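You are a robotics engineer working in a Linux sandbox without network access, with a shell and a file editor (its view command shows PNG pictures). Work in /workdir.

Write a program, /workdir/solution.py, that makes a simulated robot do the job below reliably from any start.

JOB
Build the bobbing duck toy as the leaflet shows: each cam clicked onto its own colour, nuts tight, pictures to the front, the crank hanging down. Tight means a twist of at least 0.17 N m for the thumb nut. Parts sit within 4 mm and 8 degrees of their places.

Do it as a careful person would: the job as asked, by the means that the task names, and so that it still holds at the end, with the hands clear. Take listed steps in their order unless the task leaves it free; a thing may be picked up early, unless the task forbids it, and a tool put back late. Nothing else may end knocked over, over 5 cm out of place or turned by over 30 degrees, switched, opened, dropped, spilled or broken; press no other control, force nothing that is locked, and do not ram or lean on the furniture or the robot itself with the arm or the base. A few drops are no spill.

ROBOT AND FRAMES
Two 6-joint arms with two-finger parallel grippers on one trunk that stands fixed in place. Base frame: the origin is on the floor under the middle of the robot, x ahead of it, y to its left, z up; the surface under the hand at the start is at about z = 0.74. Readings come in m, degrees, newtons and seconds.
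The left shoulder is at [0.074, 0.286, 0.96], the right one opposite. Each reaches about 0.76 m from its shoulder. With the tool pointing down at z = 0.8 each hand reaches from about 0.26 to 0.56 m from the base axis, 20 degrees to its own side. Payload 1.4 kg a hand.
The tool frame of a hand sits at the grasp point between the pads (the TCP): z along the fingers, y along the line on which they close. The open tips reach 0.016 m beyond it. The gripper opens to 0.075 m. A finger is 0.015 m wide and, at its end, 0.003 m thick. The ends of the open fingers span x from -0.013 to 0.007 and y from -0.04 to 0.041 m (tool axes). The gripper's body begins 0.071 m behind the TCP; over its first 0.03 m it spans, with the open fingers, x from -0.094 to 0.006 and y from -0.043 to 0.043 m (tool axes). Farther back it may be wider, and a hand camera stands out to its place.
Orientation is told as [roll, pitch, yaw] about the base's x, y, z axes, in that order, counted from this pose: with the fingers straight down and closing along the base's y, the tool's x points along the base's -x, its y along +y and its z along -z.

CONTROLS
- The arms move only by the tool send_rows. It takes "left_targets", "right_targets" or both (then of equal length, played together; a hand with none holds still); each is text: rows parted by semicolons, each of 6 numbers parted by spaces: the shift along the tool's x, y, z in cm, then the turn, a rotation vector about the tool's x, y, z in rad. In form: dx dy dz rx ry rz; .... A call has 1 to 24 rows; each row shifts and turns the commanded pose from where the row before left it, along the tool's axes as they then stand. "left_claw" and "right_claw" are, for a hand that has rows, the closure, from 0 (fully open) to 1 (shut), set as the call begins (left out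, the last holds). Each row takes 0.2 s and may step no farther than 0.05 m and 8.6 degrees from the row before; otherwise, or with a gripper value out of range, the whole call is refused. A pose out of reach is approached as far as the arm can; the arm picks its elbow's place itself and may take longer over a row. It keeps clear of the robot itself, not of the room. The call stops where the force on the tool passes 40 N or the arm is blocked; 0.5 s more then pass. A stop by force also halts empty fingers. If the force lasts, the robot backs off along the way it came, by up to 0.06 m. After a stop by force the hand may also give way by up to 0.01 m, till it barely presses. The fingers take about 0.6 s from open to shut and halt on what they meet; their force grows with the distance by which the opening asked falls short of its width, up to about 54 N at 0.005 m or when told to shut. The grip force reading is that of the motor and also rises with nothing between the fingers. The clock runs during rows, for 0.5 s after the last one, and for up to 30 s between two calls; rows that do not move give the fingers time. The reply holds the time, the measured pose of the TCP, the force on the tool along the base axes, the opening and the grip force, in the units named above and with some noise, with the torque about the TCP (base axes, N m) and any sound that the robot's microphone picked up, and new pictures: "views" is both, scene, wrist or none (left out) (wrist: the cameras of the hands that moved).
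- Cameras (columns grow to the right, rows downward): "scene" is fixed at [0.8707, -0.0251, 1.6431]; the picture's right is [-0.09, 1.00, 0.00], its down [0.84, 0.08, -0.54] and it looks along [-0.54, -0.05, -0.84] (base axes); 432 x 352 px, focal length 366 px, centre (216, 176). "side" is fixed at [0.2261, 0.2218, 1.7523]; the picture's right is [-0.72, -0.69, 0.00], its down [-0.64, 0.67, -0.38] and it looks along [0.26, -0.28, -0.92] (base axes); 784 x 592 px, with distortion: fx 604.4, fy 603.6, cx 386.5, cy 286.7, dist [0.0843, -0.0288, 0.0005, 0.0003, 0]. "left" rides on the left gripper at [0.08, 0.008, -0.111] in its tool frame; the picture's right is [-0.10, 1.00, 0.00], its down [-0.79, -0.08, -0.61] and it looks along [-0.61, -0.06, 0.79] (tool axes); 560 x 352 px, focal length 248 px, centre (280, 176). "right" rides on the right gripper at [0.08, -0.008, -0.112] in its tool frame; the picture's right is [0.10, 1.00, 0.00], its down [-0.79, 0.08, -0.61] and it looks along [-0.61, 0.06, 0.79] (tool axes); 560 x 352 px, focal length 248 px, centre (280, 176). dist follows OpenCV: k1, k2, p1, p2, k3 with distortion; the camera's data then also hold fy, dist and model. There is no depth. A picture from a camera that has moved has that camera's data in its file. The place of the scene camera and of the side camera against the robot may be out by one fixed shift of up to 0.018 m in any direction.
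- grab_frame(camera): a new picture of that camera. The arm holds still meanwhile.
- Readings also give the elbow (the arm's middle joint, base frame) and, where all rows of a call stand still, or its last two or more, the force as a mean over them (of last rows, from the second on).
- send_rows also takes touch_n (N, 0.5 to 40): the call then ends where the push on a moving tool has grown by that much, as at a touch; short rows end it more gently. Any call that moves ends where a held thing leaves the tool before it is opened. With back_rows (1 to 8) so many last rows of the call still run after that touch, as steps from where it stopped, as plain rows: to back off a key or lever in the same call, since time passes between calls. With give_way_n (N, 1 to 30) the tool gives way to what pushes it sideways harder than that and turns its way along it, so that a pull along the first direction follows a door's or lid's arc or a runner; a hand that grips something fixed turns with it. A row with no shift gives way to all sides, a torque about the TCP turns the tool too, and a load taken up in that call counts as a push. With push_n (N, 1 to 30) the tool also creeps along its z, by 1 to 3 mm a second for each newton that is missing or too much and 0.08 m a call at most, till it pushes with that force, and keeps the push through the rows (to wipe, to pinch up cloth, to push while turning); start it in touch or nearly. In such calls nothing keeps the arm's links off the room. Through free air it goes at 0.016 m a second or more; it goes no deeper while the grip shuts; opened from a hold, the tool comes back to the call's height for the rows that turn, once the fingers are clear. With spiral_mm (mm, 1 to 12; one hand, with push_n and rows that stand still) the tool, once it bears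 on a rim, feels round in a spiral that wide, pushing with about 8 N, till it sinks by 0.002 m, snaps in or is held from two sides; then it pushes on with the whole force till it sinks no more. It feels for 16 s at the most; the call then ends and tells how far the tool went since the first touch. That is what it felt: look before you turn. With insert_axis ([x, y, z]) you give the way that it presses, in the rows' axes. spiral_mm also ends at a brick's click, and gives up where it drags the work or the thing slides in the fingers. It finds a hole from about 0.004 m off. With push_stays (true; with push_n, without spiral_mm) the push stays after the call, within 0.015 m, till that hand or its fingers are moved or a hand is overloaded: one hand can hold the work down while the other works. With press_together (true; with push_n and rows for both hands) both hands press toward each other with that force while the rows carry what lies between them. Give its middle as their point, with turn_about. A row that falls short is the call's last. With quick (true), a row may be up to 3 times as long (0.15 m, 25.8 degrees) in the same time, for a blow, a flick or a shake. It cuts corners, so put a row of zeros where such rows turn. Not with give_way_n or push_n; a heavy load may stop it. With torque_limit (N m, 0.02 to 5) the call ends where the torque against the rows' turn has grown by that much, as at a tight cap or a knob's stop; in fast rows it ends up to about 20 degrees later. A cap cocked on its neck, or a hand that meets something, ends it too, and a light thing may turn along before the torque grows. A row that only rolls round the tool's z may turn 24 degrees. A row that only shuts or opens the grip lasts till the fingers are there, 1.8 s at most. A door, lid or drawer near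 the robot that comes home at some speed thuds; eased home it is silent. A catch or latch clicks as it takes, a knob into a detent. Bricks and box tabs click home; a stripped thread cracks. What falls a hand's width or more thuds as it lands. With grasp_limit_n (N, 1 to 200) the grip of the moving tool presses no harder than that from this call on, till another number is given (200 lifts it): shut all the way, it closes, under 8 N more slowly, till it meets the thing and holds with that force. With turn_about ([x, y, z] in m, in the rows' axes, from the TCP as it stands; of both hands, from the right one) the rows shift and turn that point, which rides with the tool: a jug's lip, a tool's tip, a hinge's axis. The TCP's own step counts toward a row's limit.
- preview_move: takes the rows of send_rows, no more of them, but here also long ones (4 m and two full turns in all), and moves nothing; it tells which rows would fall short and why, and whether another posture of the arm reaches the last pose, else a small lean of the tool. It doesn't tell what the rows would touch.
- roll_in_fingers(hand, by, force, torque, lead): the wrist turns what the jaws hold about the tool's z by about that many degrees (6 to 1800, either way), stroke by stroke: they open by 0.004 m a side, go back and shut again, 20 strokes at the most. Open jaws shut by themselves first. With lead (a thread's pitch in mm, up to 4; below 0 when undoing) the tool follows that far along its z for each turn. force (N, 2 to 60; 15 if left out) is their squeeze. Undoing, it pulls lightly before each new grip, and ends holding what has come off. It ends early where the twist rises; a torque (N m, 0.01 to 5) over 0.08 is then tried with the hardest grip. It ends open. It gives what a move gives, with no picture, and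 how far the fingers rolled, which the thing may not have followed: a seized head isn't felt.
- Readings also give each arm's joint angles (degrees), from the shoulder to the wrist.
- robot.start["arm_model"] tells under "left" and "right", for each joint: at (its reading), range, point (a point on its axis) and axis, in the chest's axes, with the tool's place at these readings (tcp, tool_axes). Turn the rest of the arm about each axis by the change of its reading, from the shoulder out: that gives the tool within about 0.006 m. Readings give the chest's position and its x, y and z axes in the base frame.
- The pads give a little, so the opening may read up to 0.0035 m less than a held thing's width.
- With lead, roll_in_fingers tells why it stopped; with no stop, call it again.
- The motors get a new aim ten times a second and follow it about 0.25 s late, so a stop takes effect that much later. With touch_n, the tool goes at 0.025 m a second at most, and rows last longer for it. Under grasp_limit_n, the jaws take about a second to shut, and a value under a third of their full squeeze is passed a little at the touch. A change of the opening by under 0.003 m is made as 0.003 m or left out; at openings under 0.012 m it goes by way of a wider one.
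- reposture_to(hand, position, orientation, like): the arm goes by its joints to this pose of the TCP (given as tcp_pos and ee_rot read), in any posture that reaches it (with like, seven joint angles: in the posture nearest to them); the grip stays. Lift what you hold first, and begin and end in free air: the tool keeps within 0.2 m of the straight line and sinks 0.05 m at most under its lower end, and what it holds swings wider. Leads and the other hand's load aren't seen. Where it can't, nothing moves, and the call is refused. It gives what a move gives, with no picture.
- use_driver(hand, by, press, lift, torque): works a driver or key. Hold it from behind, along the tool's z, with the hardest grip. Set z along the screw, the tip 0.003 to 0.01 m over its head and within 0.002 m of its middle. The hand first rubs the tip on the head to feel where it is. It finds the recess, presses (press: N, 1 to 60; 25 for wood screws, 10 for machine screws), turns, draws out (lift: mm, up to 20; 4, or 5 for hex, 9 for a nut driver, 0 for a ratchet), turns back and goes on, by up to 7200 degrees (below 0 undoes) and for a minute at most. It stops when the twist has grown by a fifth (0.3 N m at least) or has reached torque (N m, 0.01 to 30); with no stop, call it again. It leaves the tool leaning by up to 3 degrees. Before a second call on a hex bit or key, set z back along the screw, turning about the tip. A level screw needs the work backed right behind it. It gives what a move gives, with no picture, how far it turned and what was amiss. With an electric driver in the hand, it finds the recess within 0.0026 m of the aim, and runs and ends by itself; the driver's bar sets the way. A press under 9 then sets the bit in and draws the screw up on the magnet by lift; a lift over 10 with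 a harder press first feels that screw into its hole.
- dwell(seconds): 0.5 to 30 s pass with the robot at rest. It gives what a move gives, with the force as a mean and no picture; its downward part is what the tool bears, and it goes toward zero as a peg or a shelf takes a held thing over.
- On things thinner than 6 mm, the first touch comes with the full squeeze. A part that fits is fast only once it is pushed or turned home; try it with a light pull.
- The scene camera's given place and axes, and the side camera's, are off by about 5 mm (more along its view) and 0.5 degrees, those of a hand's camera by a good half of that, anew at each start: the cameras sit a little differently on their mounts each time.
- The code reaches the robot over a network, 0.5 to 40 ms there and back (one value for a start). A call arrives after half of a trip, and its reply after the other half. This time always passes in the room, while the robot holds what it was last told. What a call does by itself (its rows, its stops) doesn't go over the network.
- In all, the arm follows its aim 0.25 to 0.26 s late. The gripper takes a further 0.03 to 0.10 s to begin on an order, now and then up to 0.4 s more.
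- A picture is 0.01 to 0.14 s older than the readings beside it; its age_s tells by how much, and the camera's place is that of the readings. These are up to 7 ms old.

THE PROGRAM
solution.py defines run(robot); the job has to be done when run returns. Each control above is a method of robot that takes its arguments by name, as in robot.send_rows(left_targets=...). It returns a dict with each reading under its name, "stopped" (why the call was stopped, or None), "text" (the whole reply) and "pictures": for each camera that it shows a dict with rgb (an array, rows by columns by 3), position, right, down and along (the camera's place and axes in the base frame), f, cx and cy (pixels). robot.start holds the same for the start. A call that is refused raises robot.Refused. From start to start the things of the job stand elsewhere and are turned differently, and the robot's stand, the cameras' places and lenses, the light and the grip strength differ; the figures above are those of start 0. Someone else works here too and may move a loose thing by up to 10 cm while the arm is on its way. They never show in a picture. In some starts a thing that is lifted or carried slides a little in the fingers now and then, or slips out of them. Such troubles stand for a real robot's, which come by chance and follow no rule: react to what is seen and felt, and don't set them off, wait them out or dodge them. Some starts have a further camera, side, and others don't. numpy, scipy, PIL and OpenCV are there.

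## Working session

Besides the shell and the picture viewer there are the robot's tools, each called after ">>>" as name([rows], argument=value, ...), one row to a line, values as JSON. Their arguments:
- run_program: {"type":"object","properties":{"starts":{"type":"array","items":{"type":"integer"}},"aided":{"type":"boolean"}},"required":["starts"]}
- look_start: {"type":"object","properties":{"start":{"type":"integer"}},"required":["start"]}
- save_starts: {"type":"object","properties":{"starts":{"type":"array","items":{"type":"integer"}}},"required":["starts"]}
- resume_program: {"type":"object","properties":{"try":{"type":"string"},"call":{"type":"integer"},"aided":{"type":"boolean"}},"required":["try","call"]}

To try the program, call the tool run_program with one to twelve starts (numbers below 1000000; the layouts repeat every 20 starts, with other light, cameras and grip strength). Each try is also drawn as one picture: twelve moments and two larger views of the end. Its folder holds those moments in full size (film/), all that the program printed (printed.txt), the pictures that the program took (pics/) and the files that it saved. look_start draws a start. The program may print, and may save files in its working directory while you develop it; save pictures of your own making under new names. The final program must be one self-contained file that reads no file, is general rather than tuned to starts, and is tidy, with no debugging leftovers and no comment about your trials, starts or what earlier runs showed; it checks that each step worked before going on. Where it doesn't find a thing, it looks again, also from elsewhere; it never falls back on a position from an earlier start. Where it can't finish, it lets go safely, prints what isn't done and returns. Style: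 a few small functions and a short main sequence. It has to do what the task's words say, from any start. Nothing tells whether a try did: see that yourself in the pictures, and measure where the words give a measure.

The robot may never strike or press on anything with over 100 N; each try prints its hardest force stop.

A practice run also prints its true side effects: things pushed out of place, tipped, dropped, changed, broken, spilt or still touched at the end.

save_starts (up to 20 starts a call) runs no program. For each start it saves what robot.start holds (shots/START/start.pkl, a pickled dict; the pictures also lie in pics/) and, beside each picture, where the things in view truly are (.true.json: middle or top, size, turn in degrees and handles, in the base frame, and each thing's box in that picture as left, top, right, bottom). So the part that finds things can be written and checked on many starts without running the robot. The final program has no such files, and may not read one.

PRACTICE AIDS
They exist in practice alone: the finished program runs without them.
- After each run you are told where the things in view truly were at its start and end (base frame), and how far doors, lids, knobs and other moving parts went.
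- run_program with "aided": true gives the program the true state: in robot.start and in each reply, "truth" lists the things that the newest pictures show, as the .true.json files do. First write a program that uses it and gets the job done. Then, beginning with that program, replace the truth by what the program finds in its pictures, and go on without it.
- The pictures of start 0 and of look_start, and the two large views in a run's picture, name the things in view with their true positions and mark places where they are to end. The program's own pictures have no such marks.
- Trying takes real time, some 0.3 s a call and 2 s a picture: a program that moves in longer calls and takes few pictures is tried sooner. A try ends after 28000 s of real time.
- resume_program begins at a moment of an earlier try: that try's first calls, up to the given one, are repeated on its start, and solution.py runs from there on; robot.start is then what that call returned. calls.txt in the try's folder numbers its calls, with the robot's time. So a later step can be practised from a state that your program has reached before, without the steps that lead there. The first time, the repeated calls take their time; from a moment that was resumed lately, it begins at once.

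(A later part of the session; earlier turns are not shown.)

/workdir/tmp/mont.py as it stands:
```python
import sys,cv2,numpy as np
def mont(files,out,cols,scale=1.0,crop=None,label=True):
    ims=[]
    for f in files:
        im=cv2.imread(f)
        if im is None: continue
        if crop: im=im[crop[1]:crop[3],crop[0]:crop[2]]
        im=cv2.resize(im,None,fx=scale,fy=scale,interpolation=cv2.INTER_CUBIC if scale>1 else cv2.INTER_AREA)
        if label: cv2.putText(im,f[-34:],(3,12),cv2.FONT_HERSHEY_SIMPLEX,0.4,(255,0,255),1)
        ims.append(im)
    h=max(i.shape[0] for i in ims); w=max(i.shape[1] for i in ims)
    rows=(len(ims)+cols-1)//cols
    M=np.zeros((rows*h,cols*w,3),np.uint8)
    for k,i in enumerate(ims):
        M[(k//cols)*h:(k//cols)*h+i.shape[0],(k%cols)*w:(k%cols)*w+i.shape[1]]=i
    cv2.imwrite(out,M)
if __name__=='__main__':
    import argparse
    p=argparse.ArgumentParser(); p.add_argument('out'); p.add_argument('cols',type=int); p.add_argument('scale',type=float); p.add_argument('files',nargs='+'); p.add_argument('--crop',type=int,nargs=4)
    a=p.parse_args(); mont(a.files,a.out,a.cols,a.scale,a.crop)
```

View /workdir/runs/002_start0/film.png

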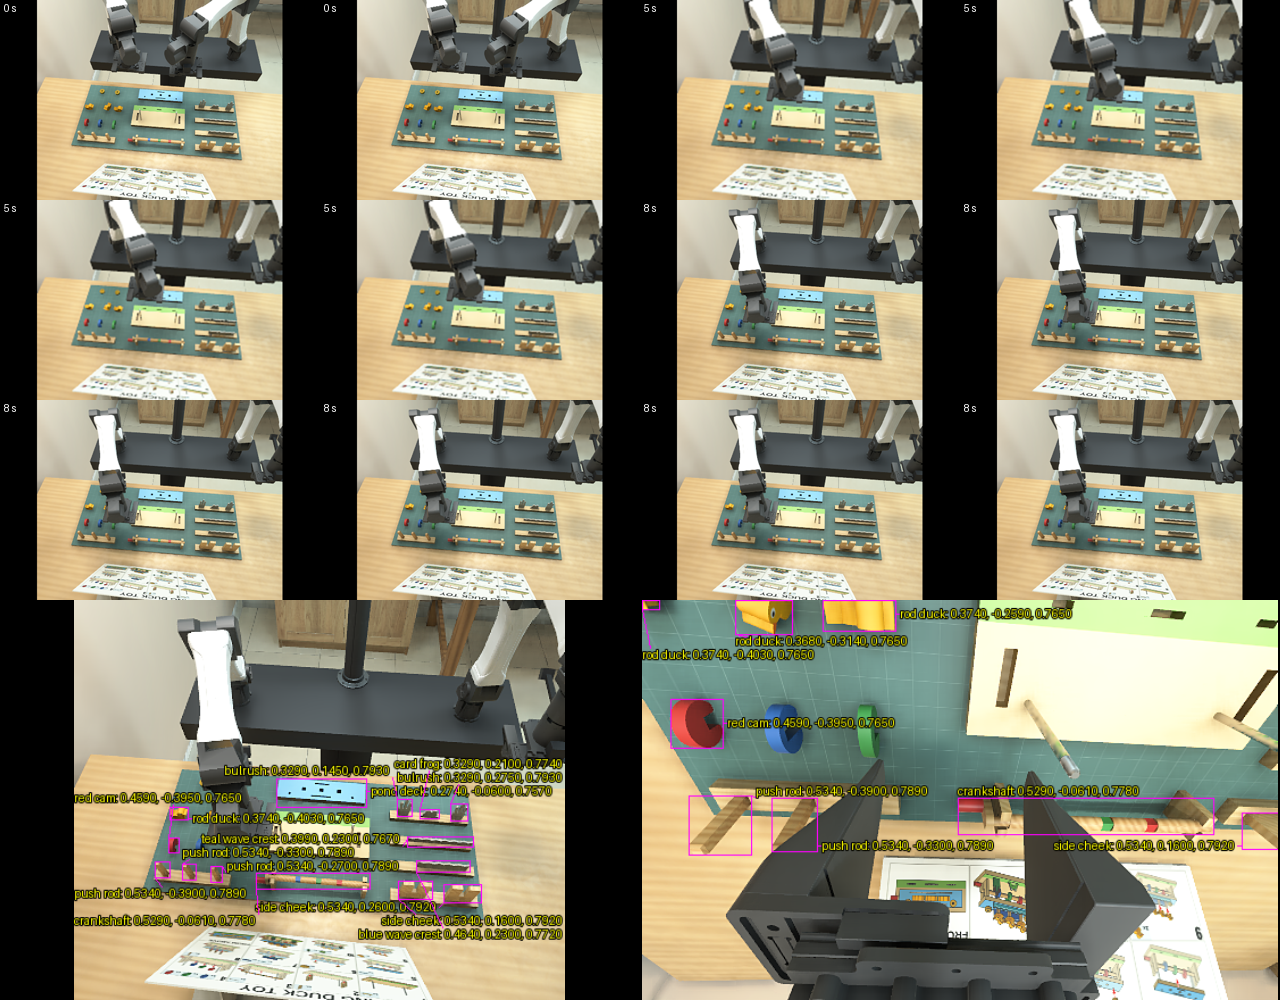

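```bash
cd /workdir; python3 - <<'E'
import pickle,numpy as np
from scipy.spatial.transform import Rotation as Rot
np.set_printoptions(precision=4,suppress=True,linewidth=160)
def fk(m,q):
    R=np.eye(3);t=np.zeros(3);pts=[];axs=[]
    for a,p,ax,qq in zip(m['at'],m['point'],m['axis'],q):
        ax=np.array(ax);p=np.array(p)
        pts.append(R@p+t);axs.append(R@ax)
        Ri=Rot.from_rotvec(ax*np.radians(qq-a)).as_matrix()
        t=t+R@(p-Ri@p);R=R@Ri
    return R@np.array(m['tcp'])+t,R@np.array(m['tool_axes']).T,np.array(pts),np.array(axs)
for s in (0,1,2,10):
    d=pickle.load(open(f'shots/{s}/start.pkl','rb'))
    for h in('left','right'):
        p,R,pts,axs=fk(d['arm_model'][h],[0,0,0,90,90,90,0])
        print(s,h,p,R.ravel());
        if s==0: print(np.c_[pts,axs])
        c=d['pictures'][h]; Rt=Rot.from_euler('xyz',d[h+'_ee_rot'],degrees=True).as_matrix()@np.diag([-1,1,-1])
        print('    cam',Rt.T@(c['position']-d[h+'_tcp_pos']),Rt.T@c['right'],Rt.T@c['down'],Rt.T@c['along'],c['f'],c['rgb'].shape)
for s in range(20):
    d=pickle.load(open(f'shots/{s}/start.pkl','rb'))
    print(s,[(k,v['f'],v['rgb'].shape[:2],v.get('dist') is not None) for k,v in d['pictures'].items()], d['pictures']['scene']['position'], d['pictures']['side']['position'])
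E
```

```text
0 left [0.2809 0.3    0.0837] [-1.      0.0001 -0.0002  0.0001  1.      0.      0.0002 -0.     -1.    ]
[[ 0.06    0.3    -0.0409  0.      0.     -1.    ]
 [ 0.08    0.3     0.     -0.      1.      0.    ]
 [ 0.08    0.3     0.      0.      0.      0.    ]
 [ 0.0801  0.3     0.264  -0.      1.      0.    ]
 [ 0.325   0.3     0.324  -0.      1.     -0.    ]
 [ 0.3645  0.3     0.2499  1.      0.     -0.0002]
 [ 0.325   0.3     0.2147  0.0002 -0.      1.    ]]
    cam [ 0.0792  0.0069 -0.1116] [-0.0974  0.9952 -0.0003] [-0.7867 -0.0772 -0.6125] [-0.6096 -0.0594  0.7905] 248.2 (352, 560, 3)
0 right [ 0.281  -0.3     0.0836] [-1. -0.  0. -0.  1. -0. -0. -0. -1.]
[[ 0.06   -0.3    -0.0409  0.      0.      1.    ]
 [ 0.08   -0.2999 -0.      0.0001  1.      0.    ]
 [ 0.08   -0.2999 -0.      0.      0.      0.    ]
 [ 0.0801 -0.3     0.264   0.0001  1.      0.    ]
 [ 0.325  -0.3     0.324   0.0001  1.      0.    ]
 [ 0.3646 -0.3     0.2499 -1.      0.0001 -0.    ]
 [ 0.325  -0.3     0.2147  0.     -0.     -1.    ]]
    cam [ 0.0801 -0.0073 -0.1106] [ 0.0973  0.9952 -0.0002] [-0.7867  0.0768 -0.6126] [-0.6097  0.0598  0.7904] 248.2 (352, 560, 3)
1 left [0.2811 0.3    0.0837] [-1.      0.0001 -0.0001  0.0001  1.     -0.     -0.     -0.     -1.    ]
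    cam [ 0.0788  0.0085 -0.1116] [-0.1002  0.995   0.0002] [-0.7872 -0.0792 -0.6116] [-0.6086 -0.0615  0.7912] 248.2 (352, 560, 3)
1 right [ 0.281  -0.2999  0.0837] [-1.     -0.     -0.0001 -0.0001  1.      0.      0.     -0.     -1.    ]
    cam [ 0.0805 -0.008  -0.1109] [0.0951 0.9955 0.0011] [-0.787   0.0759 -0.6123] [-0.6095  0.0574  0.7907] 248.2 (352, 560, 3)
2 left [0.281  0.3    0.0837] [-1.      0.0001 -0.0001  0.0001  1.      0.0001  0.0001  0.0001 -1.    ]
    cam [ 0.0797  0.0085 -0.1118] [-0.0969  0.9953 -0.0015] [-0.7875 -0.0776 -0.6115] [-0.6087 -0.058   0.7912] 248.2 (352, 560, 3)
2 right [ 0.281  -0.3001  0.0837] [-1.     -0.0001 -0.      0.      1.     -0.      0.0001 -0.0001 -1.    ]
    cam [ 0.0803 -0.0076 -0.1109] [ 0.0987  0.9951 -0.0004] [-0.7874  0.0777 -0.6115] [-0.6085  0.0607  0.7911] 248.2 (352, 560, 3)
10 left [0.281  0.2999 0.0837] [-1.      0.     -0.      0.      1.      0.      0.0001  0.     -1.0001]
    cam [ 0.0792  0.0078 -0.1114] [-0.0985  0.9952 -0.0003] [-0.787  -0.0783 -0.6121] [-0.609  -0.06    0.7908] 248.2 (352, 560, 3)
10 right [ 0.281  -0.3     0.0837] [-1.      0.0001 -0.      0.0001  1.     -0.      0.0001 -0.     -1.    ]
    cam [ 0.0805 -0.0074 -0.1109] [0.0964 0.9953 0.0004] [-0.7876  0.0765 -0.6114] [-0.6086  0.0586  0.7912] 248.2 (352, 560, 3)
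0 [('scene', 366.1, (352, 432), False), ('right', 248.2, (352, 560), False), ('left', 248.2, (352, 560), False), ('side', 604.4, (592, 784), True)] [ 0.8707 -0.0251  1.6431] [0.2261 0.2218 1.7523]
1 [('scene', 364.7, (352, 432), False), ('right', 248.2, (352, 560), False), ('left', 248.2, (352, 560), False), ('side', 805.8, (592, 784), True)] [ 0.8455 -0.3882  1.5449] [0.1228 0.9078 1.0818]
2 [('scene', 483.6, (352, 432), False), ('right', 248.2, (352, 560), False), ('left', 248.2, (352, 560), False), ('side', 644.9, (592, 784), True)] [-0.3346  0.5202  1.7929] [0.1661 0.1246 1.7933]
3 [('scene', 368.3, (352, 432), False), ('right', 248.2, (352, 560), False), ('left', 248.2, (352, 560), False), ('side', 630.4, (592, 784), True)] [0.8663 0.2562 1.5922] [ 0.0274 -0.4267  1.5718]
4 [('scene', 377.7, (352, 432), False), ('right', 248.2, (352, 560), False), ('left', 248.2, (352, 560), False), ('side', 805.8, (592, 784), True)] [ 0.7032 -0.5994  1.5442] [-0.3497  0.8929  2.1095]
5 [('scene', 381.1, (352, 432), False), ('right', 248.2, (352, 560), False), ('left', 248.2, (352, 560), False), ('side', 550.7, (592, 784), True)] [0.8315 0.3292 1.4691] [ 0.1359 -0.2976  1.7383]
6 [('scene', 399.4, (352, 432), False), ('right', 248.2, (352, 560), False), ('left', 248.2, (352, 560), False), ('side', 787.8, (592, 784), True)] [0.3283 0.717  1.3907] [ 0.534  -0.2864  2.1541]
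7 [('scene', 434.9, (352, 432), False), ('right', 248.2, (352, 560), False), ('left', 248.2, (352, 560), False), ('side', 783.7, (592, 784), True)] [0.6773 0.5783 1.3946] [-0.2767 -0.6043  1.395 ]
8 [('scene', 416.3, (352, 432), False), ('right', 248.2, (352, 560), False), ('left', 248.2, (352, 560), False), ('side', 613.5, (592, 784), True)] [ 0.906  -0.5802  1.3643] [0.1835 0.2102 1.7399]
9 [('scene', 362.5, (352, 432), False), ('right', 248.2, (352, 560), False), ('left', 248.2, (352, 560), False), ('side', 805.8, (592, 784), True)] [0.8461 0.1332 1.5937] [-0.3068  0.8009  2.1725]
10 [('scene', 483.6, (352, 432), False), ('right', 248.2, (352, 560), False), ('left', 248.2, (352, 560), False), ('side', 676.5, (592, 784), True)] [0.1107 0.915  1.6141] [0.2665 0.0906 1.8049]
11 [('scene', 372.7, (352, 432), False), ('right', 248.2, (352, 560), False), ('left', 248.2, (352, 560), False), ('side', 805.8, (592, 784), True)] [ 0.7955 -0.3823  1.5603] [-0.552   0.6645  2.1061]
12 [('scene', 350.7, (352, 432), False), ('right', 248.2, (352, 560), False), ('left', 248.2, (352, 560), False), ('side', 805.8, (592, 784), True)] [-0.0363 -0.4393  1.6666] [ 0.5265 -0.1335  2.1596]
13 [('scene', 371.7, (352, 432), False), ('right', 248.2, (352, 560), False), ('left', 248.2, (352, 560), False), ('side', 805.8, (592, 784), True)] [ 0.7472 -0.5165  1.5618] [ 0.0574 -0.209   2.1204]
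14 [('scene', 372.4, (352, 432), False), ('right', 248.2, (352, 560), False), ('left', 248.2, (352, 560), False), ('side', 732.9, (592, 784), True)] [0.8628 0.2282 1.5278] [-0.1376 -0.5917  1.4579]
15 [('scene', 379.0, (352, 432), False), ('right', 248.2, (352, 560), False), ('left', 248.2, (352, 560), False), ('side', 805.8, (592, 784), True)] [0.9375 0.0119 1.6645] [0.0116 0.1179 2.1023]
16 [('scene', 392.7, (352, 432), False), ('right', 248.2, (352, 560), False), ('left', 248.2, (352, 560), False), ('side', 805.8, (592, 784), True)] [ 0.7897 -0.3291  1.5572] [-0.0024  0.8344  1.1182]
17 [('scene', 483.6, (352, 432), False), ('right', 248.2, (352, 560), False), ('left', 248.2, (352, 560), False), ('side', 804.2, (592, 784), True)] [0.8604 0.6824 1.7426] [0.0204 0.7834 1.0574]
18 [('scene', 368.1, (352, 432), False), ('right', 248.2, (352, 560), False), ('left', 248.2, (352, 560), False), ('side', 805.8, (592, 784), True)] [ 0.8364 -0.5283  1.4507] [-0.0317  0.745   1.1064]
19 [('scene', 398.2, (352, 432), False), ('right', 248.2, (352, 560), False), ('left', 248.2, (352, 560), False), ('side', 801.0, (592, 784), True)] [0.8631 0.3824 1.4256] [0.0508 0.7502 1.1252]
```

```bash
cd /workdir; mkdir -p dev; cat > dev/kin.py <<'E'
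import numpy as np
from scipy.spatial.transform import Rotation as Rot
R0=np.diag([-1.,1,-1])
def rpy2R(rpy): return Rot.from_euler('xyz',rpy,degrees=True).as_matrix()@R0
def R2rpy(R): return Rot.from_matrix(R@R0).as_euler('xyz',degrees=True)
LO=np.array([-148,-88,2,-88,2,-118.]); HI=np.array([173,118,175,88,178,118.])
def ik(h,p,R):
    sg=1 if h=='left' else -1
    W=np.asarray(p)+R@[-0.044,0,-0.1662]-[0.06,0.3*sg,0.96]
    az=np.arctan2(W[1],W[0])
    A=Rot.from_rotvec([0,0,-az]).as_matrix()
    Rl=A@R; z=Rl[:,2]
    yaw=np.arcsin(np.clip(z[1],-1,1))   # about +x
    pit=np.arctan2(-z[0],-z[2])         # about +y
    Rr=(Rot.from_rotvec([0,pit,0])*Rot.from_rotvec([yaw,0,0])).as_matrix().T@Rl@R0
    roll=np.arctan2(Rr[1,0],Rr[0,0])
    r=np.hypot(W[0],W[1])-0.02+0.0741*np.sin(pit); hh=W[2]+0.0741*np.cos(pit)
    a,b=0.264,np.hypot(0.245,0.06); d=np.hypot(r,hh)
    c=(d*d-a*a-b*b)/(2*a*b)
    if abs(c)>1: return None
    e=np.arccos(c)
    q2=np.arctan2(r,hh)-np.arctan2(b*np.sin(e),a+b*np.cos(e))
    q4=e+np.arctan2(0.06,0.245)
    q5=pit+np.pi-q2-q4
    return np.degrees([-sg*az,q2,q4,q5,np.pi/2+sg*yaw,sg*roll])
def margin(h,p,R):
    q=ik(h,p,R)
    if q is None: return -99
    return min((q-LO).min(),(HI-q).min(),q[2]-25)
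if __name__=='__main__':
    import pickle
    for s in (0,1,2):
        d=pickle.load(open(f'/workdir/shots/{s}/start.pkl','rb'))
        for h in('left','right'): print(ik(h,d[h+'_tcp_pos'],rpy2R(d[h+'_ee_rot'])).round(1),d[h+'_joint angles'])
    print(ik('right',[0.4358, -0.1987, 0.8722],rpy2R([-0.1, -0.9, -0.2])))
    for h,y in(('right',-0.16),('right',-0.06),('left',0.04)):
      for p,pt in (([0.6,y,1.0],-60),([0.58,y,0.92],-60)): print(h,p,ik(h,p,rpy2R([0,pt,0])))
E
python3 dev/kin.py
cat > dev/basic.py <<'E'
import numpy as np, pickle, os, sys
sys.path.insert(0,'/workdir/dev')
from kin import *
np.set_printoptions(precision=4,suppress=True,linewidth=160)
class Arm:
    def __init__(s,robot,h):
        s.r=robot; s.h=h; s.last=robot.start
        s.sync()
    def sync(s):
        s.p=np.array(s.last[s.h+'_tcp_pos']); s.R=rpy2R(s.last[s.h+'_ee_rot'])
    def go(s,p,R,step=0.03,ang=7,claw=None,quiet=False,**kw):
        p=np.array(p,float)
        rv=Rot.from_matrix(s.R.T@R).as_rotvec()
        n=int(max(1,np.ceil(np.linalg.norm(p-s.p)/step),np.ceil(np.degrees(np.linalg.norm(rv))/ang)))
        rows=[];Rc=s.R.copy();d=(p-s.p)/n
        for i in range(n):
            rows.append(' '.join('%.5f'%v for v in list(Rc.T@d*100)+list(rv/n)))
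            Rc=Rc@Rot.from_rotvec(rv/n).as_matrix()
        if claw is not None: kw[s.h+'_claw']=claw
        while rows:
            s.last=s.r.send_rows(**{s.h+'_targets':';'.join(rows[:24])},**kw); rows=rows[24:]
        s.p=p;s.R=R
        l=s.last;h=s.h
        if not quiet: print(h,'t',l['time'],'cmd',p,R2rpy(R).round(1),'err mm',((l[h+'_tcp_pos']-p)*1000).round(1),l[h+'_ee_rot'],'F',l[h+'_ft_force'],l[h+'_gripper_width'],l['stopped'],l[h+'_joint angles'])
        return s.last
E
cat > solution.py <<'E'
import sys
sys.path.insert(0,'/workdir/dev')
from basic import *
def run(robot):
    L=Arm(robot,'left');R=Arm(robot,'right')
    L.go([0.3,0.35,1.0],rpy2R([0,0,0]))
    R.go([0.4,-0.2,1.0],rpy2R([0,-40,0]))
    for p,pt in [([0.6,-0.16,1.0],-80),([0.65,-0.17,0.97],-80),([0.65,-0.07,0.97],-80),([0.65,0.02,0.97],-80),([0.62,0.02,0.9],-70),([0.62,-0.07,0.9],-70),([0.62,-0.17,0.9],-70),([0.62,-0.17,0.87],-45),([0.62,-0.07,0.87],-45),([0.61,0.0,0.87],-50)]:
        print(ik('right',p,rpy2R([0,pt,0])))
        R.go(p,rpy2R([0,pt,0]))
        g=robot.grab_frame(camera='right')
    g=robot.grab_frame(camera='side')
E
```

```text
[45.5 19.6 83.7 76.5 90.4 45.3] [45.5, 19.6, 0.0, 83.6, 76.5, 90.4, 45.4]
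[24.5  4.7 96.4 78.8 89.6 24.5] [24.6, 4.7, 0.0, 96.4, 78.8, 89.6, 24.6]
[17.1 14.3 90.5 74.5 89.4 17. ] [17.1, 14.4, 0.0, 90.4, 74.5, 89.4, 16.9]
[31.2 16.2 81.3 83.4 89.8 31. ] [31.2, 16.2, 0.0, 81.2, 83.4, 89.8, 31.0]
[42.8 14.4 90.5 74.7 89.4 42.7] [42.9, 14.4, 0.0, 90.5, 74.7, 89.4, 42.7]
[-36.4   5.5 101.4  72.9  90.5 -36.1] [-36.3, 5.5, 0.0, 101.4, 72.9, 90.6, -36.0]
[13.66718827 37.88494308 78.51637929 62.74886977 90.31278259 13.86565405]
right [0.6, -0.16, 1.0] [ 18.51440434  24.31040101  88.77038646   8.25488658 105.96203531
   9.50528565]
right [0.58, -0.16, 0.92] [ 19.37677132  25.95755994 105.56207392 -10.05231072 106.69810185
   9.97349185]
right [0.6, -0.06, 1.0] [ 29.85889416  34.26519574  73.11241881  16.27496965 115.5414735
  16.01536467]
right [0.58, -0.06, 0.92] [ 31.08637257  34.53229338  91.31851248  -1.86423609 116.56127203
  16.77580636]
left [0.6, 0.04, 1.0] [ 31.87791506  37.01309434  68.55053355  18.64797033 117.2167286
  17.27335625]
left [0.58, 0.04, 0.92] [ 33.15084539  36.7923912   87.42141268   0.37605795 118.26705095
  18.08592659]
```

>>> run_program(starts=[0])

```text
start 0: the program ran to its end; ended at 18 s after 23 calls; force stops 0; side effects: none; picture: runs/003_start0/film.png
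truly, at the start (base frame, m): side cheek middle [0.534, 0.26, 0.792], turned -90.0 degrees; side cheek middle [0.534, 0.16, 0.792], turned -90.0 degrees; crankshaft middle [0.529, -0.061, 0.778], turned -90.0 degrees; pond deck middle [0.274, -0.06, 0.757], turned -90.0 degrees; push rod middle [0.534, -0.27, 0.789], turned -90.0 degrees; rod duck middle [0.374, -0.259, 0.765], turned -90.0 degrees; push rod middle [0.534, -0.33, 0.789], turned -90.0 degrees; rod duck middle [0.368, -0.314, 0.765], turned 160.0 degrees; push rod middle [0.534, -0.39, 0.789], turned -90.0 degrees; rod duck middle [0.374, -0.403, 0.765], turned -90.0 degrees; teal wave crest middle [0.399, 0.23, 0.767], turned -90.0 degrees; blue wave crest middle [0.464, 0.23, 0.772], turned -90.0 degrees; bulrush middle [0.329, 0.275, 0.793], turned -90.0 degrees; bulrush middle [0.329, 0.145, 0.793], turned -90.0 degrees; card frog middle [0.329, 0.21, 0.774], turned -90.0 degrees; red cam middle [0.459, -0.395, 0.765], turned -90.0 degrees
truly, at the end (base frame, m): side cheek middle [0.534, 0.26, 0.792], turned -90.0 degrees; side cheek middle [0.534, 0.16, 0.792], turned -90.0 degrees; crankshaft middle [0.529, -0.061, 0.778], turned -90.0 degrees; pond deck middle [0.274, -0.06, 0.757], turned -90.0 degrees; push rod middle [0.534, -0.27, 0.789], turned -90.0 degrees; rod duck middle [0.374, -0.259, 0.765], turned -90.0 degrees; push rod middle [0.534, -0.33, 0.789], turned -90.0 degrees; rod duck middle [0.368, -0.314, 0.765], turned 160.0 degrees; push rod middle [0.534, -0.39, 0.789], turned -90.0 degrees; rod duck middle [0.374, -0.403, 0.765], turned -90.0 degrees; teal wave crest middle [0.399, 0.23, 0.767], turned -90.0 degrees; blue wave crest middle [0.464, 0.23, 0.772], turned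 -90.0 degrees; bulrush middle [0.329, 0.275, 0.793], turned -90.0 degrees; bulrush middle [0.329, 0.145, 0.793], turned -90.0 degrees; card frog middle [0.329, 0.21, 0.774], turned -90.0 degrees; red cam middle [0.459, -0.395, 0.765], turned -90.0 degrees
, -2.3] 0.0751 None [-9.7, 3.4, 0.0, 96.8, 79.7, 90.4, -9.3]
right t 4.5 cmd [ 0.4 -0.2  1. ] [  0. -40.   0.] err mm [-0.2  2.1 -3.1] [0.4, -39.5, 0.0] F [-0.4, 1.0, 0.6] 0.0751 None [20.6, -6.7, 0.0, 112.9, 36.0, 102.6, 16.2]
[ 20.0327  20.9454 111.4024 -31.718  109.7156   3.6228]
right t 6.5 cmd [ 0.6  -0.16  1.  ] [  0. -80.   0.] err mm [-1.7  1.4 -0.4] [2.6, -79.7, -2.2] F [-5.1, -2.4, 0.5] 0.0751 None [20.1, 20.6, 0.0, 111.7, -31.4, 109.3, 4.1]
[ 16.6763  32.573  101.3843 -33.5277 106.4157   2.9778]
right t 7.5 cmd [ 0.65 -0.17  0.97] [  0. -80.   0.] err mm [-2.2 -0.1  0.6] [2.2, -79.8, -2.3] F [-5.8, -1.9, 0.2] 0.0751 None [16.7, 32.1, 0.0, 101.8, -33.2, 106.5, 3.5]
[ 27.9234  39.936   88.607  -27.2573 117.4631   5.2583]
right t 8.9 cmd [ 0.65 -0.07  0.97] [  0. -80.   0.] err mm [-0.6 -1.4  3. ] [1.5, -80.5, -1.3] F [-3.0, -1.0, -0.7] 0.0751 None [27.8, 39.4, 0.0, 89.4, -28.1, 117.1, 5.2]
[ 36.4045  50.6849  69.0027 -17.3304 125.7653   7.2968]
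right t 10.3 cmd [0.65 0.02 0.97] [  0. -80.   0.] err mm [-1.3 -2.   4.8] [2.0, -80.5, -1.7] F [-7.2, -6.0, 0.2] 0.0751 None [36.3, 49.6, 0.0, 70.3, -18.2, 125.5, 7.2]
[ 37.3783  51.4067  74.6341 -11.4317 124.7825  14.6433]
right t 11.5 cmd [0.62 0.02 0.9 ] [  0. -70.   0.] err mm [ 2.3 -1.1 11.7] [1.9, -71.2, -1.9] F [-0.4, -2.1, -0.2] 0.0751 None [37.2, 50.4, 0.0, 74.8, -12.1, 124.9, 14.4]
[ 28.7709  41.3145  93.9166 -22.6813 116.8902  10.6363]
right t 12.9 cmd [ 0.62 -0.07  0.9 ] [  0. -70.   0.] err mm [-0.6  1.7 -7.2] [-0.5, -69.3, 0.5] F [4.4, 2.7, -1.6] 0.0751 None [29.0, 42.3, 0.0, 93.4, -22.3, 117.0, 10.9]
[ 17.2421  34.3726 106.8222 -30.3331 106.1728   6.0592]
right t 14.3 cmd [ 0.62 -0.17  0.9 ] [  0. -70.   0.] err mm [ 0.3  0.3 -5.1] [-0.2, -69.1, 0.1] F [4.7, 1.7, -0.3] 0.0751 None [17.2, 35.0, 0.0, 106.2, -29.4, 106.2, 6.3]
[ 15.3495  43.1762  79.2075  13.6567 100.788   10.9845]
right t 15.7 cmd [ 0.62 -0.17  0.87] [  0. -45.   0.] err mm [-0.7  0.9  3.1] [-0.4, -45.5, 0.7] F [-7.1, -1.8, -0.7] 0.0751 None [15.5, 42.5, 0.0, 79.9, 13.1, 100.9, 10.5]
[ 25.9036  52.4033  62.1751  23.4492 107.9933  18.9528]
right t 17.1 cmd [ 0.62 -0.07  0.87] [  0. -45.   0.] err mm [ 1.5 -0.5  5.8] [0.3, -45.5, 0.3] F [-6.0, -3.7, 0.0] 0.0751 None [25.7, 51.8, 0.0, 62.3, 23.2, 107.6, 18.4]
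[ 33.6334  56.7125  56.5772  21.9332 115.106   23.1519]
right t 18.3 cmd [0.61 0.   0.87] [  0. -50.   0.] err mm [-1.3 -1.4  2.7] [0.1, -49.8, 0.1] F [-7.9, -6.6, 0.2] 0.0751 None [33.5, 56.0, 0.0, 57.2, 22.0, 114.8, 23.0]
```

```bash
cd /workdir; ls runs/003_start0/pics/*.png; python3 tmp/mont.py tmp/m.png 3 1 $(ls runs/003_start0/pics/*_right.png | tail -n +2)
```

```text
runs/003_start0/pics/000_left.png
runs/003_start0/pics/000_right.png
runs/003_start0/pics/000_scene.png
runs/003_start0/pics/000_side.png
runs/003_start0/pics/005_right.png
runs/003_start0/pics/007_right.png
runs/003_start0/pics/009_right.png
runs/003_start0/pics/011_right.png
runs/003_start0/pics/013_right.png
runs/003_start0/pics/016_right.png
runs/003_start0/pics/018_right.png
runs/003_start0/pics/020_right.png
runs/003_start0/pics/023_right.png
runs/003_start0/pics/025_right.png
runs/003_start0/pics/026_side.png
```

View /workdir/tmp/m.png

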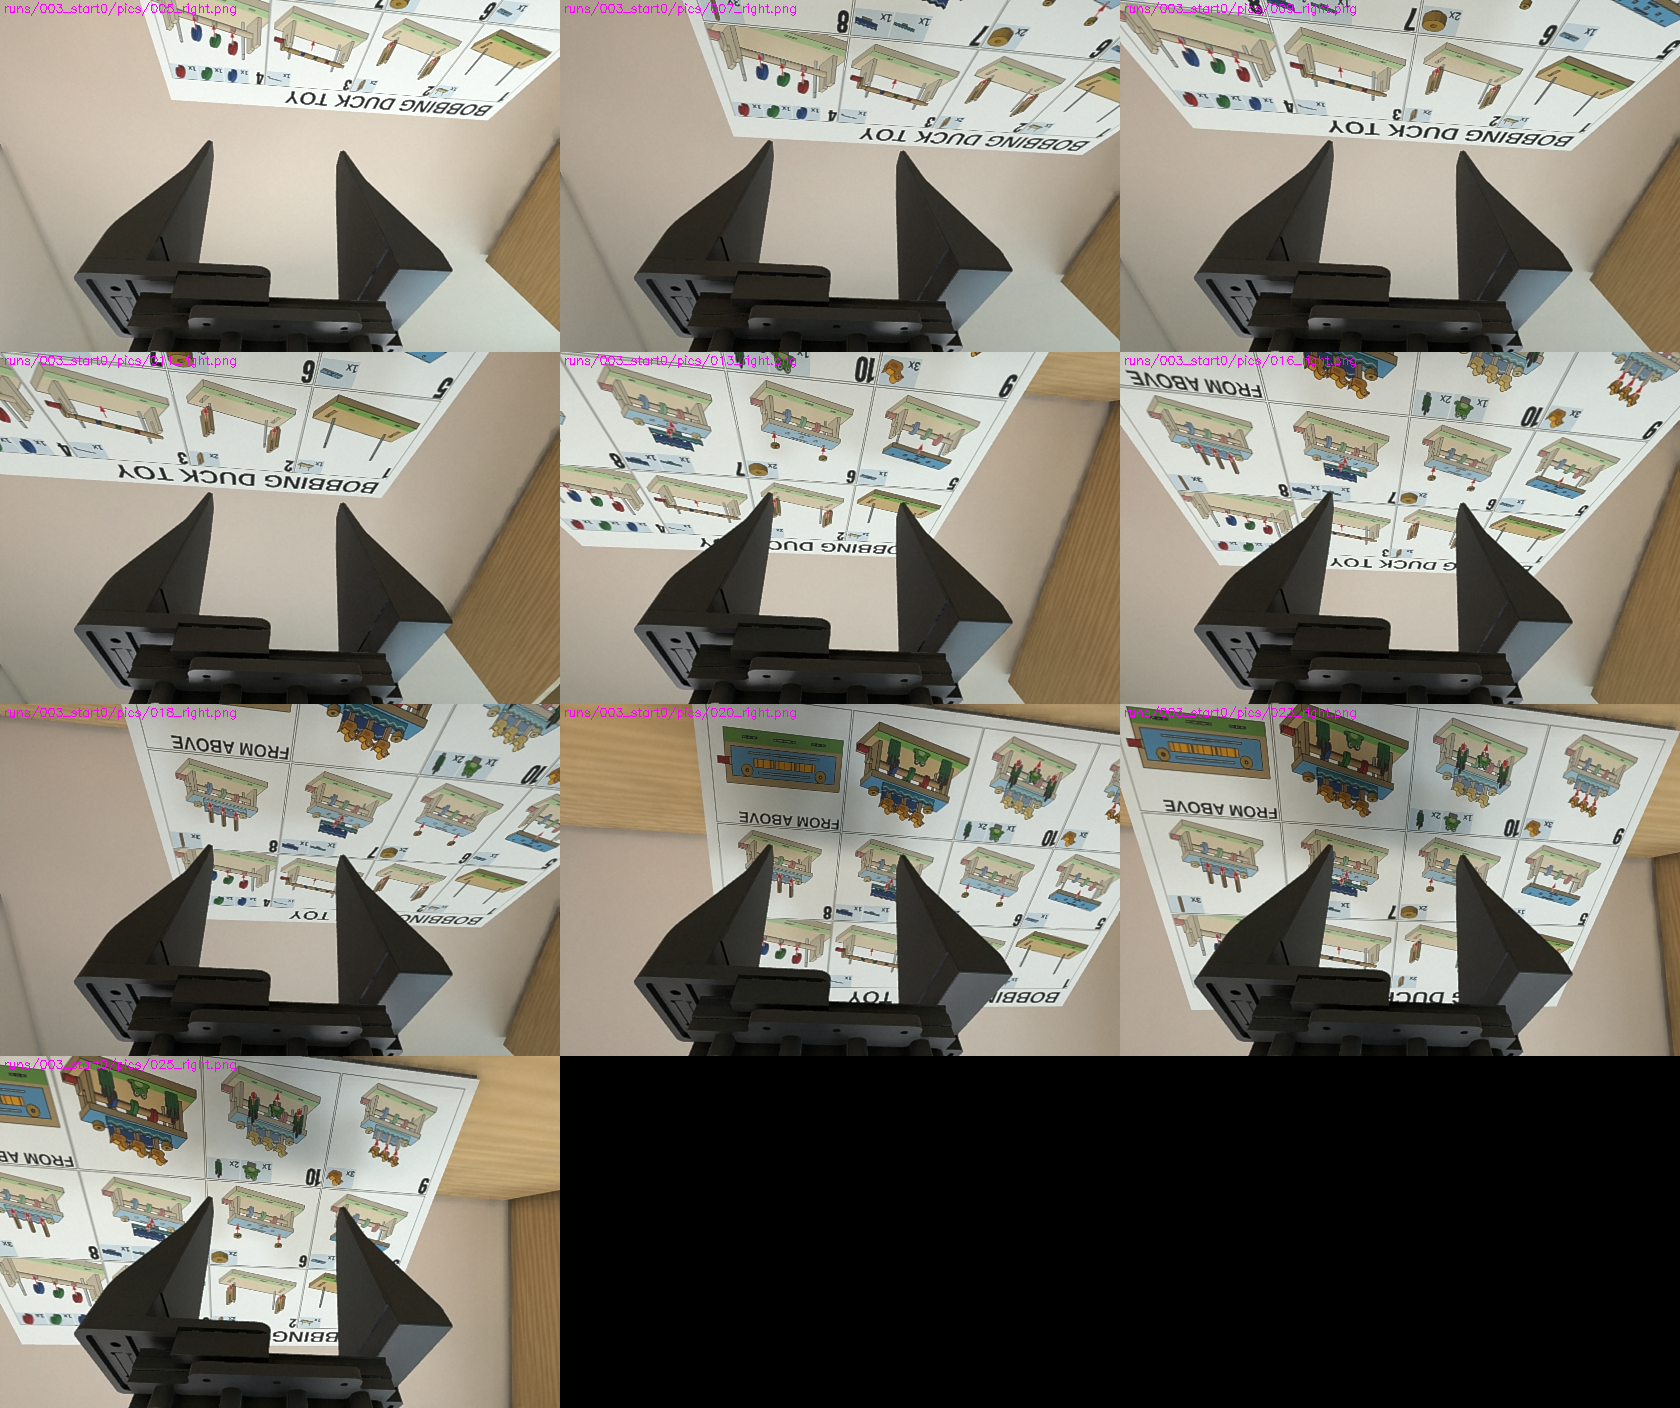

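```bash
cd /workdir; python3 - <<'E'
import cv2,numpy as np
def c(n,x0,y0,x1,y1,s):
    im=cv2.imread(f'runs/003_start0/pics/{n:03d}_right.png')[y0:y1,x0:x1]
    return cv2.resize(im[::-1,::-1],None,fx=s,fy=s,interpolation=cv2.INTER_CUBIC)
M=np.vstack([c(9,0,0,540,130,3),c(13,20,0,560,135,3),c(23,0,0,540,135,3)])
cv2.imwrite('tmp/m.png',M)
E
```

```text
(no output)
```

View /workdir/tmp/m.png

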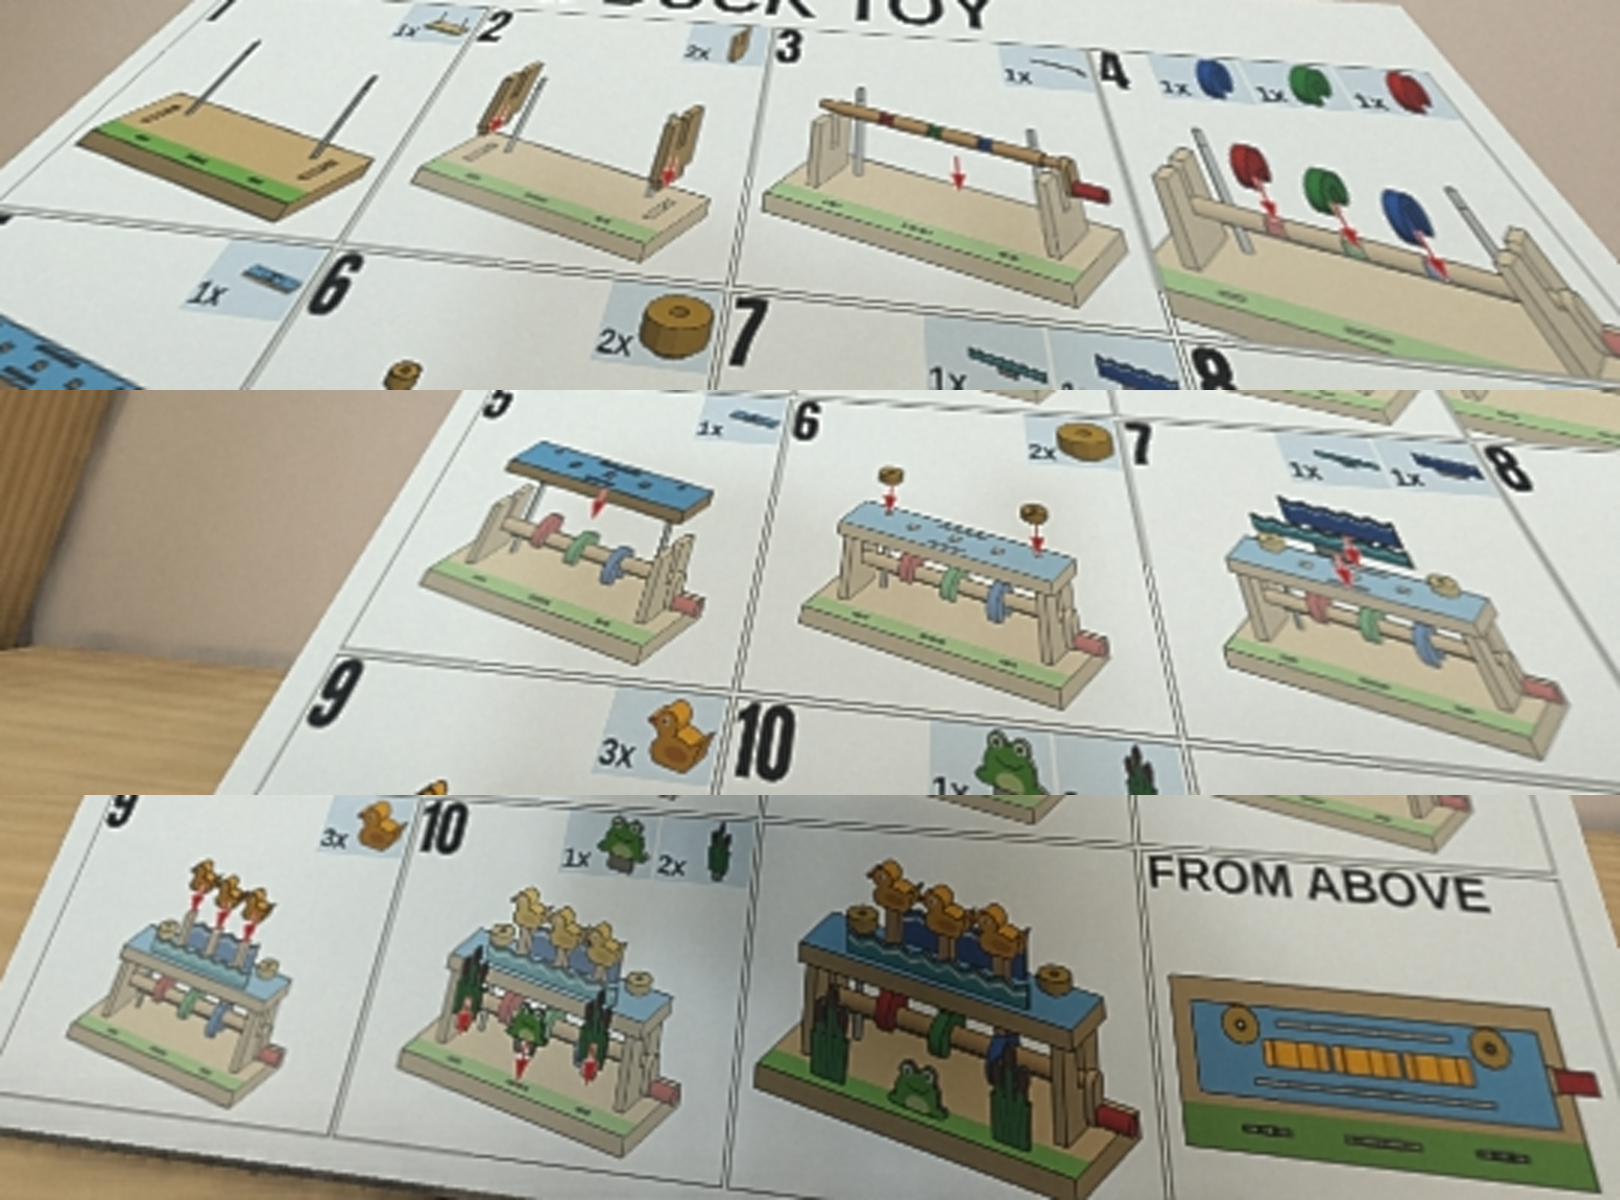

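```bash
cd /workdir; cat > solution.py <<'E'
import sys
sys.path.insert(0,'/workdir/dev')
from basic import *
def run(robot):
    L=Arm(robot,'left');R=Arm(robot,'right')
    L.go([0.3,0.35,0.95],rpy2R([0,0,0]))
    rec=[]
    def shots(A,lst):
        for p,rpy in lst:
            m=margin(A.h,p,rpy2R(rpy))
            if m<2: print('skip',p,rpy,ik(A.h,p,rpy2R(rpy))); continue
            A.go(p,rpy2R(rpy))
            g=robot.grab_frame(camera=A.h)
            rec.append((A.h,{k:v for k,v in A.last.items() if k!='pictures'},g['pictures'][A.h]))
    shots(R,[([0.33,-0.33,0.9],[0,0,0]),([0.31,-0.33,0.80],[0,0,0]),([0.40,-0.33,0.81],[0,0,0]),([0.42,-0.33,0.80],[0,-35,0]),([0.48,-0.35,0.81],[0,0,0]),([0.49,-0.35,0.80],[0,-40,0]),
      ([0.44,-0.30,0.82],[0,0,90]),([0.44,-0.33,0.82],[0,0,-70]),([0.5,-0.33,0.86],[0,-40,0]),([0.57,-0.33,0.86],[0,-25,0]),([0.57,-0.33,0.87],[0,-60,0]),
      ([0.56,-0.17,0.83],[0,-30,0]),([0.56,-0.17,0.83],[0,-55,0]),([0.55,-0.18,0.83],[-30,-20,60]),([0.56,-0.06,0.83],[0,-35,0]),([0.52,-0.1,0.9],[0,-25,0]),([0.44,-0.06,0.9],[0,-10,0]),([0.40,-0.14,0.89],[0,0,0]),([0.33,-0.14,0.88],[0,0,0]),([0.33,-0.14,0.80],[0,0,0]),([0.33,-0.06,0.80],[0,0,0]),([0.32,-0.06,0.80],[0,-35,0]),([0.3,-0.1,0.9],[0,0,0]),([0.3,-0.35,0.95],[0,0,0])])
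    shots(L,[([0.33,0.22,0.9],[0,0,0]),([0.36,0.22,0.87],[0,-45,0]),([0.38,0.22,0.87],[0,0,0]),([0.45,0.22,0.85],[0,-35,0]),([0.5,0.22,0.87],[0,-10,0]),([0.55,0.21,0.87],[0,-45,0]),([0.58,0.21,0.87],[0,-25,0]),([0.45,0.21,0.88],[0,0,-80]),([0.45,0.21,0.88],[0,0,80]),([0.48,0.08,0.89],[0,-20,0]),([0.55,0.03,0.83],[0,-35,0]),([0.48,0.03,0.89],[0,-20,0]),([0.42,0.02,0.89],[0,0,0]),([0.33,0.02,0.89],[0,0,0]),([0.33,0.02,0.80],[0,0,0]),([0.33,0.02,0.89],[0,0,0]),([0.3,0.35,0.95],[0,0,0])])
    pickle.dump(rec,open('rec.pkl','wb'))
    g=robot.grab_frame(camera='side')
E
```

```text
(no output)
```

>>> run_program(starts=[0])

```text
start 0: the program ran to its end; ended at 82 s after 84 calls; force stops 0; side effects: none; picture: runs/004_start0/film.png
truly, at the start (base frame, m): side cheek middle [0.534, 0.26, 0.792], turned -90.0 degrees; side cheek middle [0.534, 0.16, 0.792], turned -90.0 degrees; crankshaft middle [0.529, -0.061, 0.778], turned -90.0 degrees; pond deck middle [0.274, -0.06, 0.757], turned -90.0 degrees; push rod middle [0.534, -0.27, 0.789], turned -90.0 degrees; rod duck middle [0.374, -0.259, 0.765], turned -90.0 degrees; push rod middle [0.534, -0.33, 0.789], turned -90.0 degrees; rod duck middle [0.368, -0.314, 0.765], turned 160.0 degrees; push rod middle [0.534, -0.39, 0.789], turned -90.0 degrees; rod duck middle [0.374, -0.403, 0.765], turned -90.0 degrees; teal wave crest middle [0.399, 0.23, 0.767], turned -90.0 degrees; blue wave crest middle [0.464, 0.23, 0.772], turned -90.0 degrees; bulrush middle [0.329, 0.275, 0.793], turned -90.0 degrees; bulrush middle [0.329, 0.145, 0.793], turned -90.0 degrees; card frog middle [0.329, 0.21, 0.774], turned -90.0 degrees; red cam middle [0.459, -0.395, 0.765], turned -90.0 degrees
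truly, at the end (base frame, m): side cheek middle [0.534, 0.26, 0.792], turned -90.0 degrees; side cheek middle [0.534, 0.16, 0.792], turned -90.0 degrees; crankshaft middle [0.529, -0.06, 0.778], turned -90.0 degrees; pond deck middle [0.274, -0.06, 0.757], turned -90.0 degrees; push rod middle [0.534, -0.27, 0.789], turned -90.0 degrees; rod duck middle [0.374, -0.259, 0.765], turned -90.0 degrees; push rod middle [0.534, -0.33, 0.789], turned -90.0 degrees; rod duck middle [0.368, -0.314, 0.765], turned 160.0 degrees; push rod middle [0.534, -0.39, 0.789], turned -90.0 degrees; rod duck middle [0.374, -0.403, 0.765], turned -90.0 degrees; teal wave crest middle [0.399, 0.23, 0.767], turned -90.0 degrees; blue wave crest middle [0.464, 0.23, 0.772], turned -90.0 degrees; bulrush middle [0.329, 0.275, 0.793], turned -90.0 degrees; bulrush middle [0.329, 0.145, 0.793], turned -90.0 degrees; card frog middle [0.329, 0.21, 0.774], turned -90.0 degrees; red cam middle [0.459, -0.395, 0.765], turned -90.0 degrees
 0.0751 None [20.5, -10.0, 0.0, 149.4, -2.2, 104.3, 15.2]
left t 53.2 cmd [0.38 0.22 0.87] [0. 0. 0.] err mm [-2.9 -0.5  1.6] [0.2, -0.4, 0.1] F [-6.5, 1.0, -0.3] 0.0751 None [12.7, 25.1, 0.0, 98.9, 55.7, 90.3, 12.7]
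left t 54.9 cmd [0.45 0.22 0.85] [  0. -35.   0.] err mm [-0.4  0.  -3.6] [-0.3, -34.2, 0.4] F [2.1, -0.2, -0.8] 0.0751 None [13.5, 16.1, 0.0, 122.2, 8.1, 97.5, 11.5]
left t 56.4 cmd [0.5  0.22 0.87] [  0. -10.   0.] err mm [-1.  -0.6  2.3] [0.1, -10.7, 0.2] F [-7.6, 0.5, -1.1] 0.0751 None [10.2, 41.8, 0.0, 71.1, 56.6, 92.0, 10.2]
left t 58.1 cmd [0.55 0.21 0.87] [  0. -45.   0.] err mm [ 0.2  0.2 -4.8] [-0.2, -44.0, 0.4] F [5.0, -0.3, -0.3] 0.0751 None [12.5, 28.3, 0.0, 104.7, 3.7, 98.7, 9.3]
left t 59.3 cmd [0.58 0.21 0.87] [  0. -25.   0.] err mm [-0.2 -0.7  4.1] [0.4, -25.6, -0.2] F [-5.4, 0.9, -0.6] 0.0751 None [10.7, 47.4, 0.0, 62.8, 44.7, 94.9, 9.4]
left t 62.4 cmd [0.45 0.21 0.88] [  0.   0. -80.] err mm [ 1.  -0.5 -5. ] [-0.3, -0.2, -79.5] F [6.5, -2.1, 0.1] 0.0751 None [18.4, 36.2, 0.0, 80.8, 63.2, 89.7, -61.1]
left t 67.6 cmd [0.45 0.21 0.88] [ 0.  0. 80.] err mm [-0.5 -1.6 -3.4] [0.5, 0.1, 79.8] F [5.9, -1.6, 0.3] 0.0751 None [6.9, 31.9, 0.0, 87.5, 61.2, 89.9, 86.7]
left t 70.7 cmd [0.48 0.08 0.89] [  0. -20.   0.] err mm [0.2 0.7 2.2] [-0.3, -19.9, 0.9] F [3.9, -2.2, 0.6] 0.0751 None [28.4, 39.3, 0.0, 71.3, 51.7, 99.3, 27.7]
left t 72.2 cmd [0.55 0.03 0.83] [  0. -35.   0.] err mm [-1.8  0.6  4.6] [-0.5, -34.8, 0.6] F [-0.5, 0.8, 1.8] 0.0751 None [32.0, 51.1, 0.0, 67.9, 30.5, 107.5, 27.6]
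left t 73.6 cmd [0.48 0.03 0.89] [  0. -20.   0.] err mm [ -0.2   2.8 -10.5] [1.2, -19.6, -0.1] F [0.5, 1.1, -2.4] 0.0751 None [33.7, 47.8, 0.0, 59.4, 57.0, 101.7, 32.2]
left t 74.8 cmd [0.42 0.02 0.89] [0. 0. 0.] err mm [1.6 1.8 1.9] [0.3, -0.4, 0.0] F [-7.5, 5.8, -2.7] 0.0751 None [34.6, 56.6, 0.0, 41.0, 82.3, 90.4, 34.6]
left t 76.0 cmd [0.33 0.02 0.89] [0. 0. 0.] err mm [ 2.9 -0.2 -4.4] [0.6, 0.1, -0.1] F [4.9, -4.3, 0.2] 0.0751 None [41.6, 36.6, 0.0, 77.7, 66.2, 90.4, 41.5]
left t 77.2 cmd [0.33 0.02 0.8 ] [0. 0. 0.] err mm [ 3.5 -2.   4.2] [-0.3, -0.8, 0.1] F [0.2, -0.5, 1.8] 0.0751 None [41.7, 41.7, 0.0, 88.5, 49.1, 90.3, 41.9]
left t 78.4 cmd [0.33 0.02 0.89] [0. 0. 0.] err mm [-0.7  1.2 -8. ] [0.8, 0.4, 0.2] F [-0.5, 2.0, -2.8] 0.0751 None [41.8, 36.1, 0.0, 79.4, 65.2, 90.3, 42.0]
left t 81.4 cmd [0.3  0.35 0.95] [0. 0. 0.] err mm [-3.3  1.1 -3.2] [0.5, 0.8, 0.5] F [1.8, -0.4, -1.4] 0.0751 None [-10.1, 4.1, 0.0, 108.1, 68.5, 90.6, -9.5]
```

```bash
cd /workdir; python3 - <<'E'
import pickle,cv2,numpy as np
rec=pickle.load(open('runs/004_start0/rec.pkl','rb'))
ims=[]
for i,(h,l,p) in enumerate(rec):
    im=np.ascontiguousarray(p['rgb'][:270,:,::-1][::-1,::-1]); cv2.putText(im,str(i),(5,20),0,0.7,(255,0,255),2); ims.append(im)
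print(len(ims))
def M(ims,c=3):
    while len(ims)%c: ims.append(ims[0]*0)
    return np.vstack([np.hstack(ims[i:i+c]) for i in range(0,len(ims),c)])
cv2.imwrite('tmp/m.png',M(ims[:21])); cv2.imwrite('tmp/m2.png',M(ims[21:]))
E
```

```text
41
```

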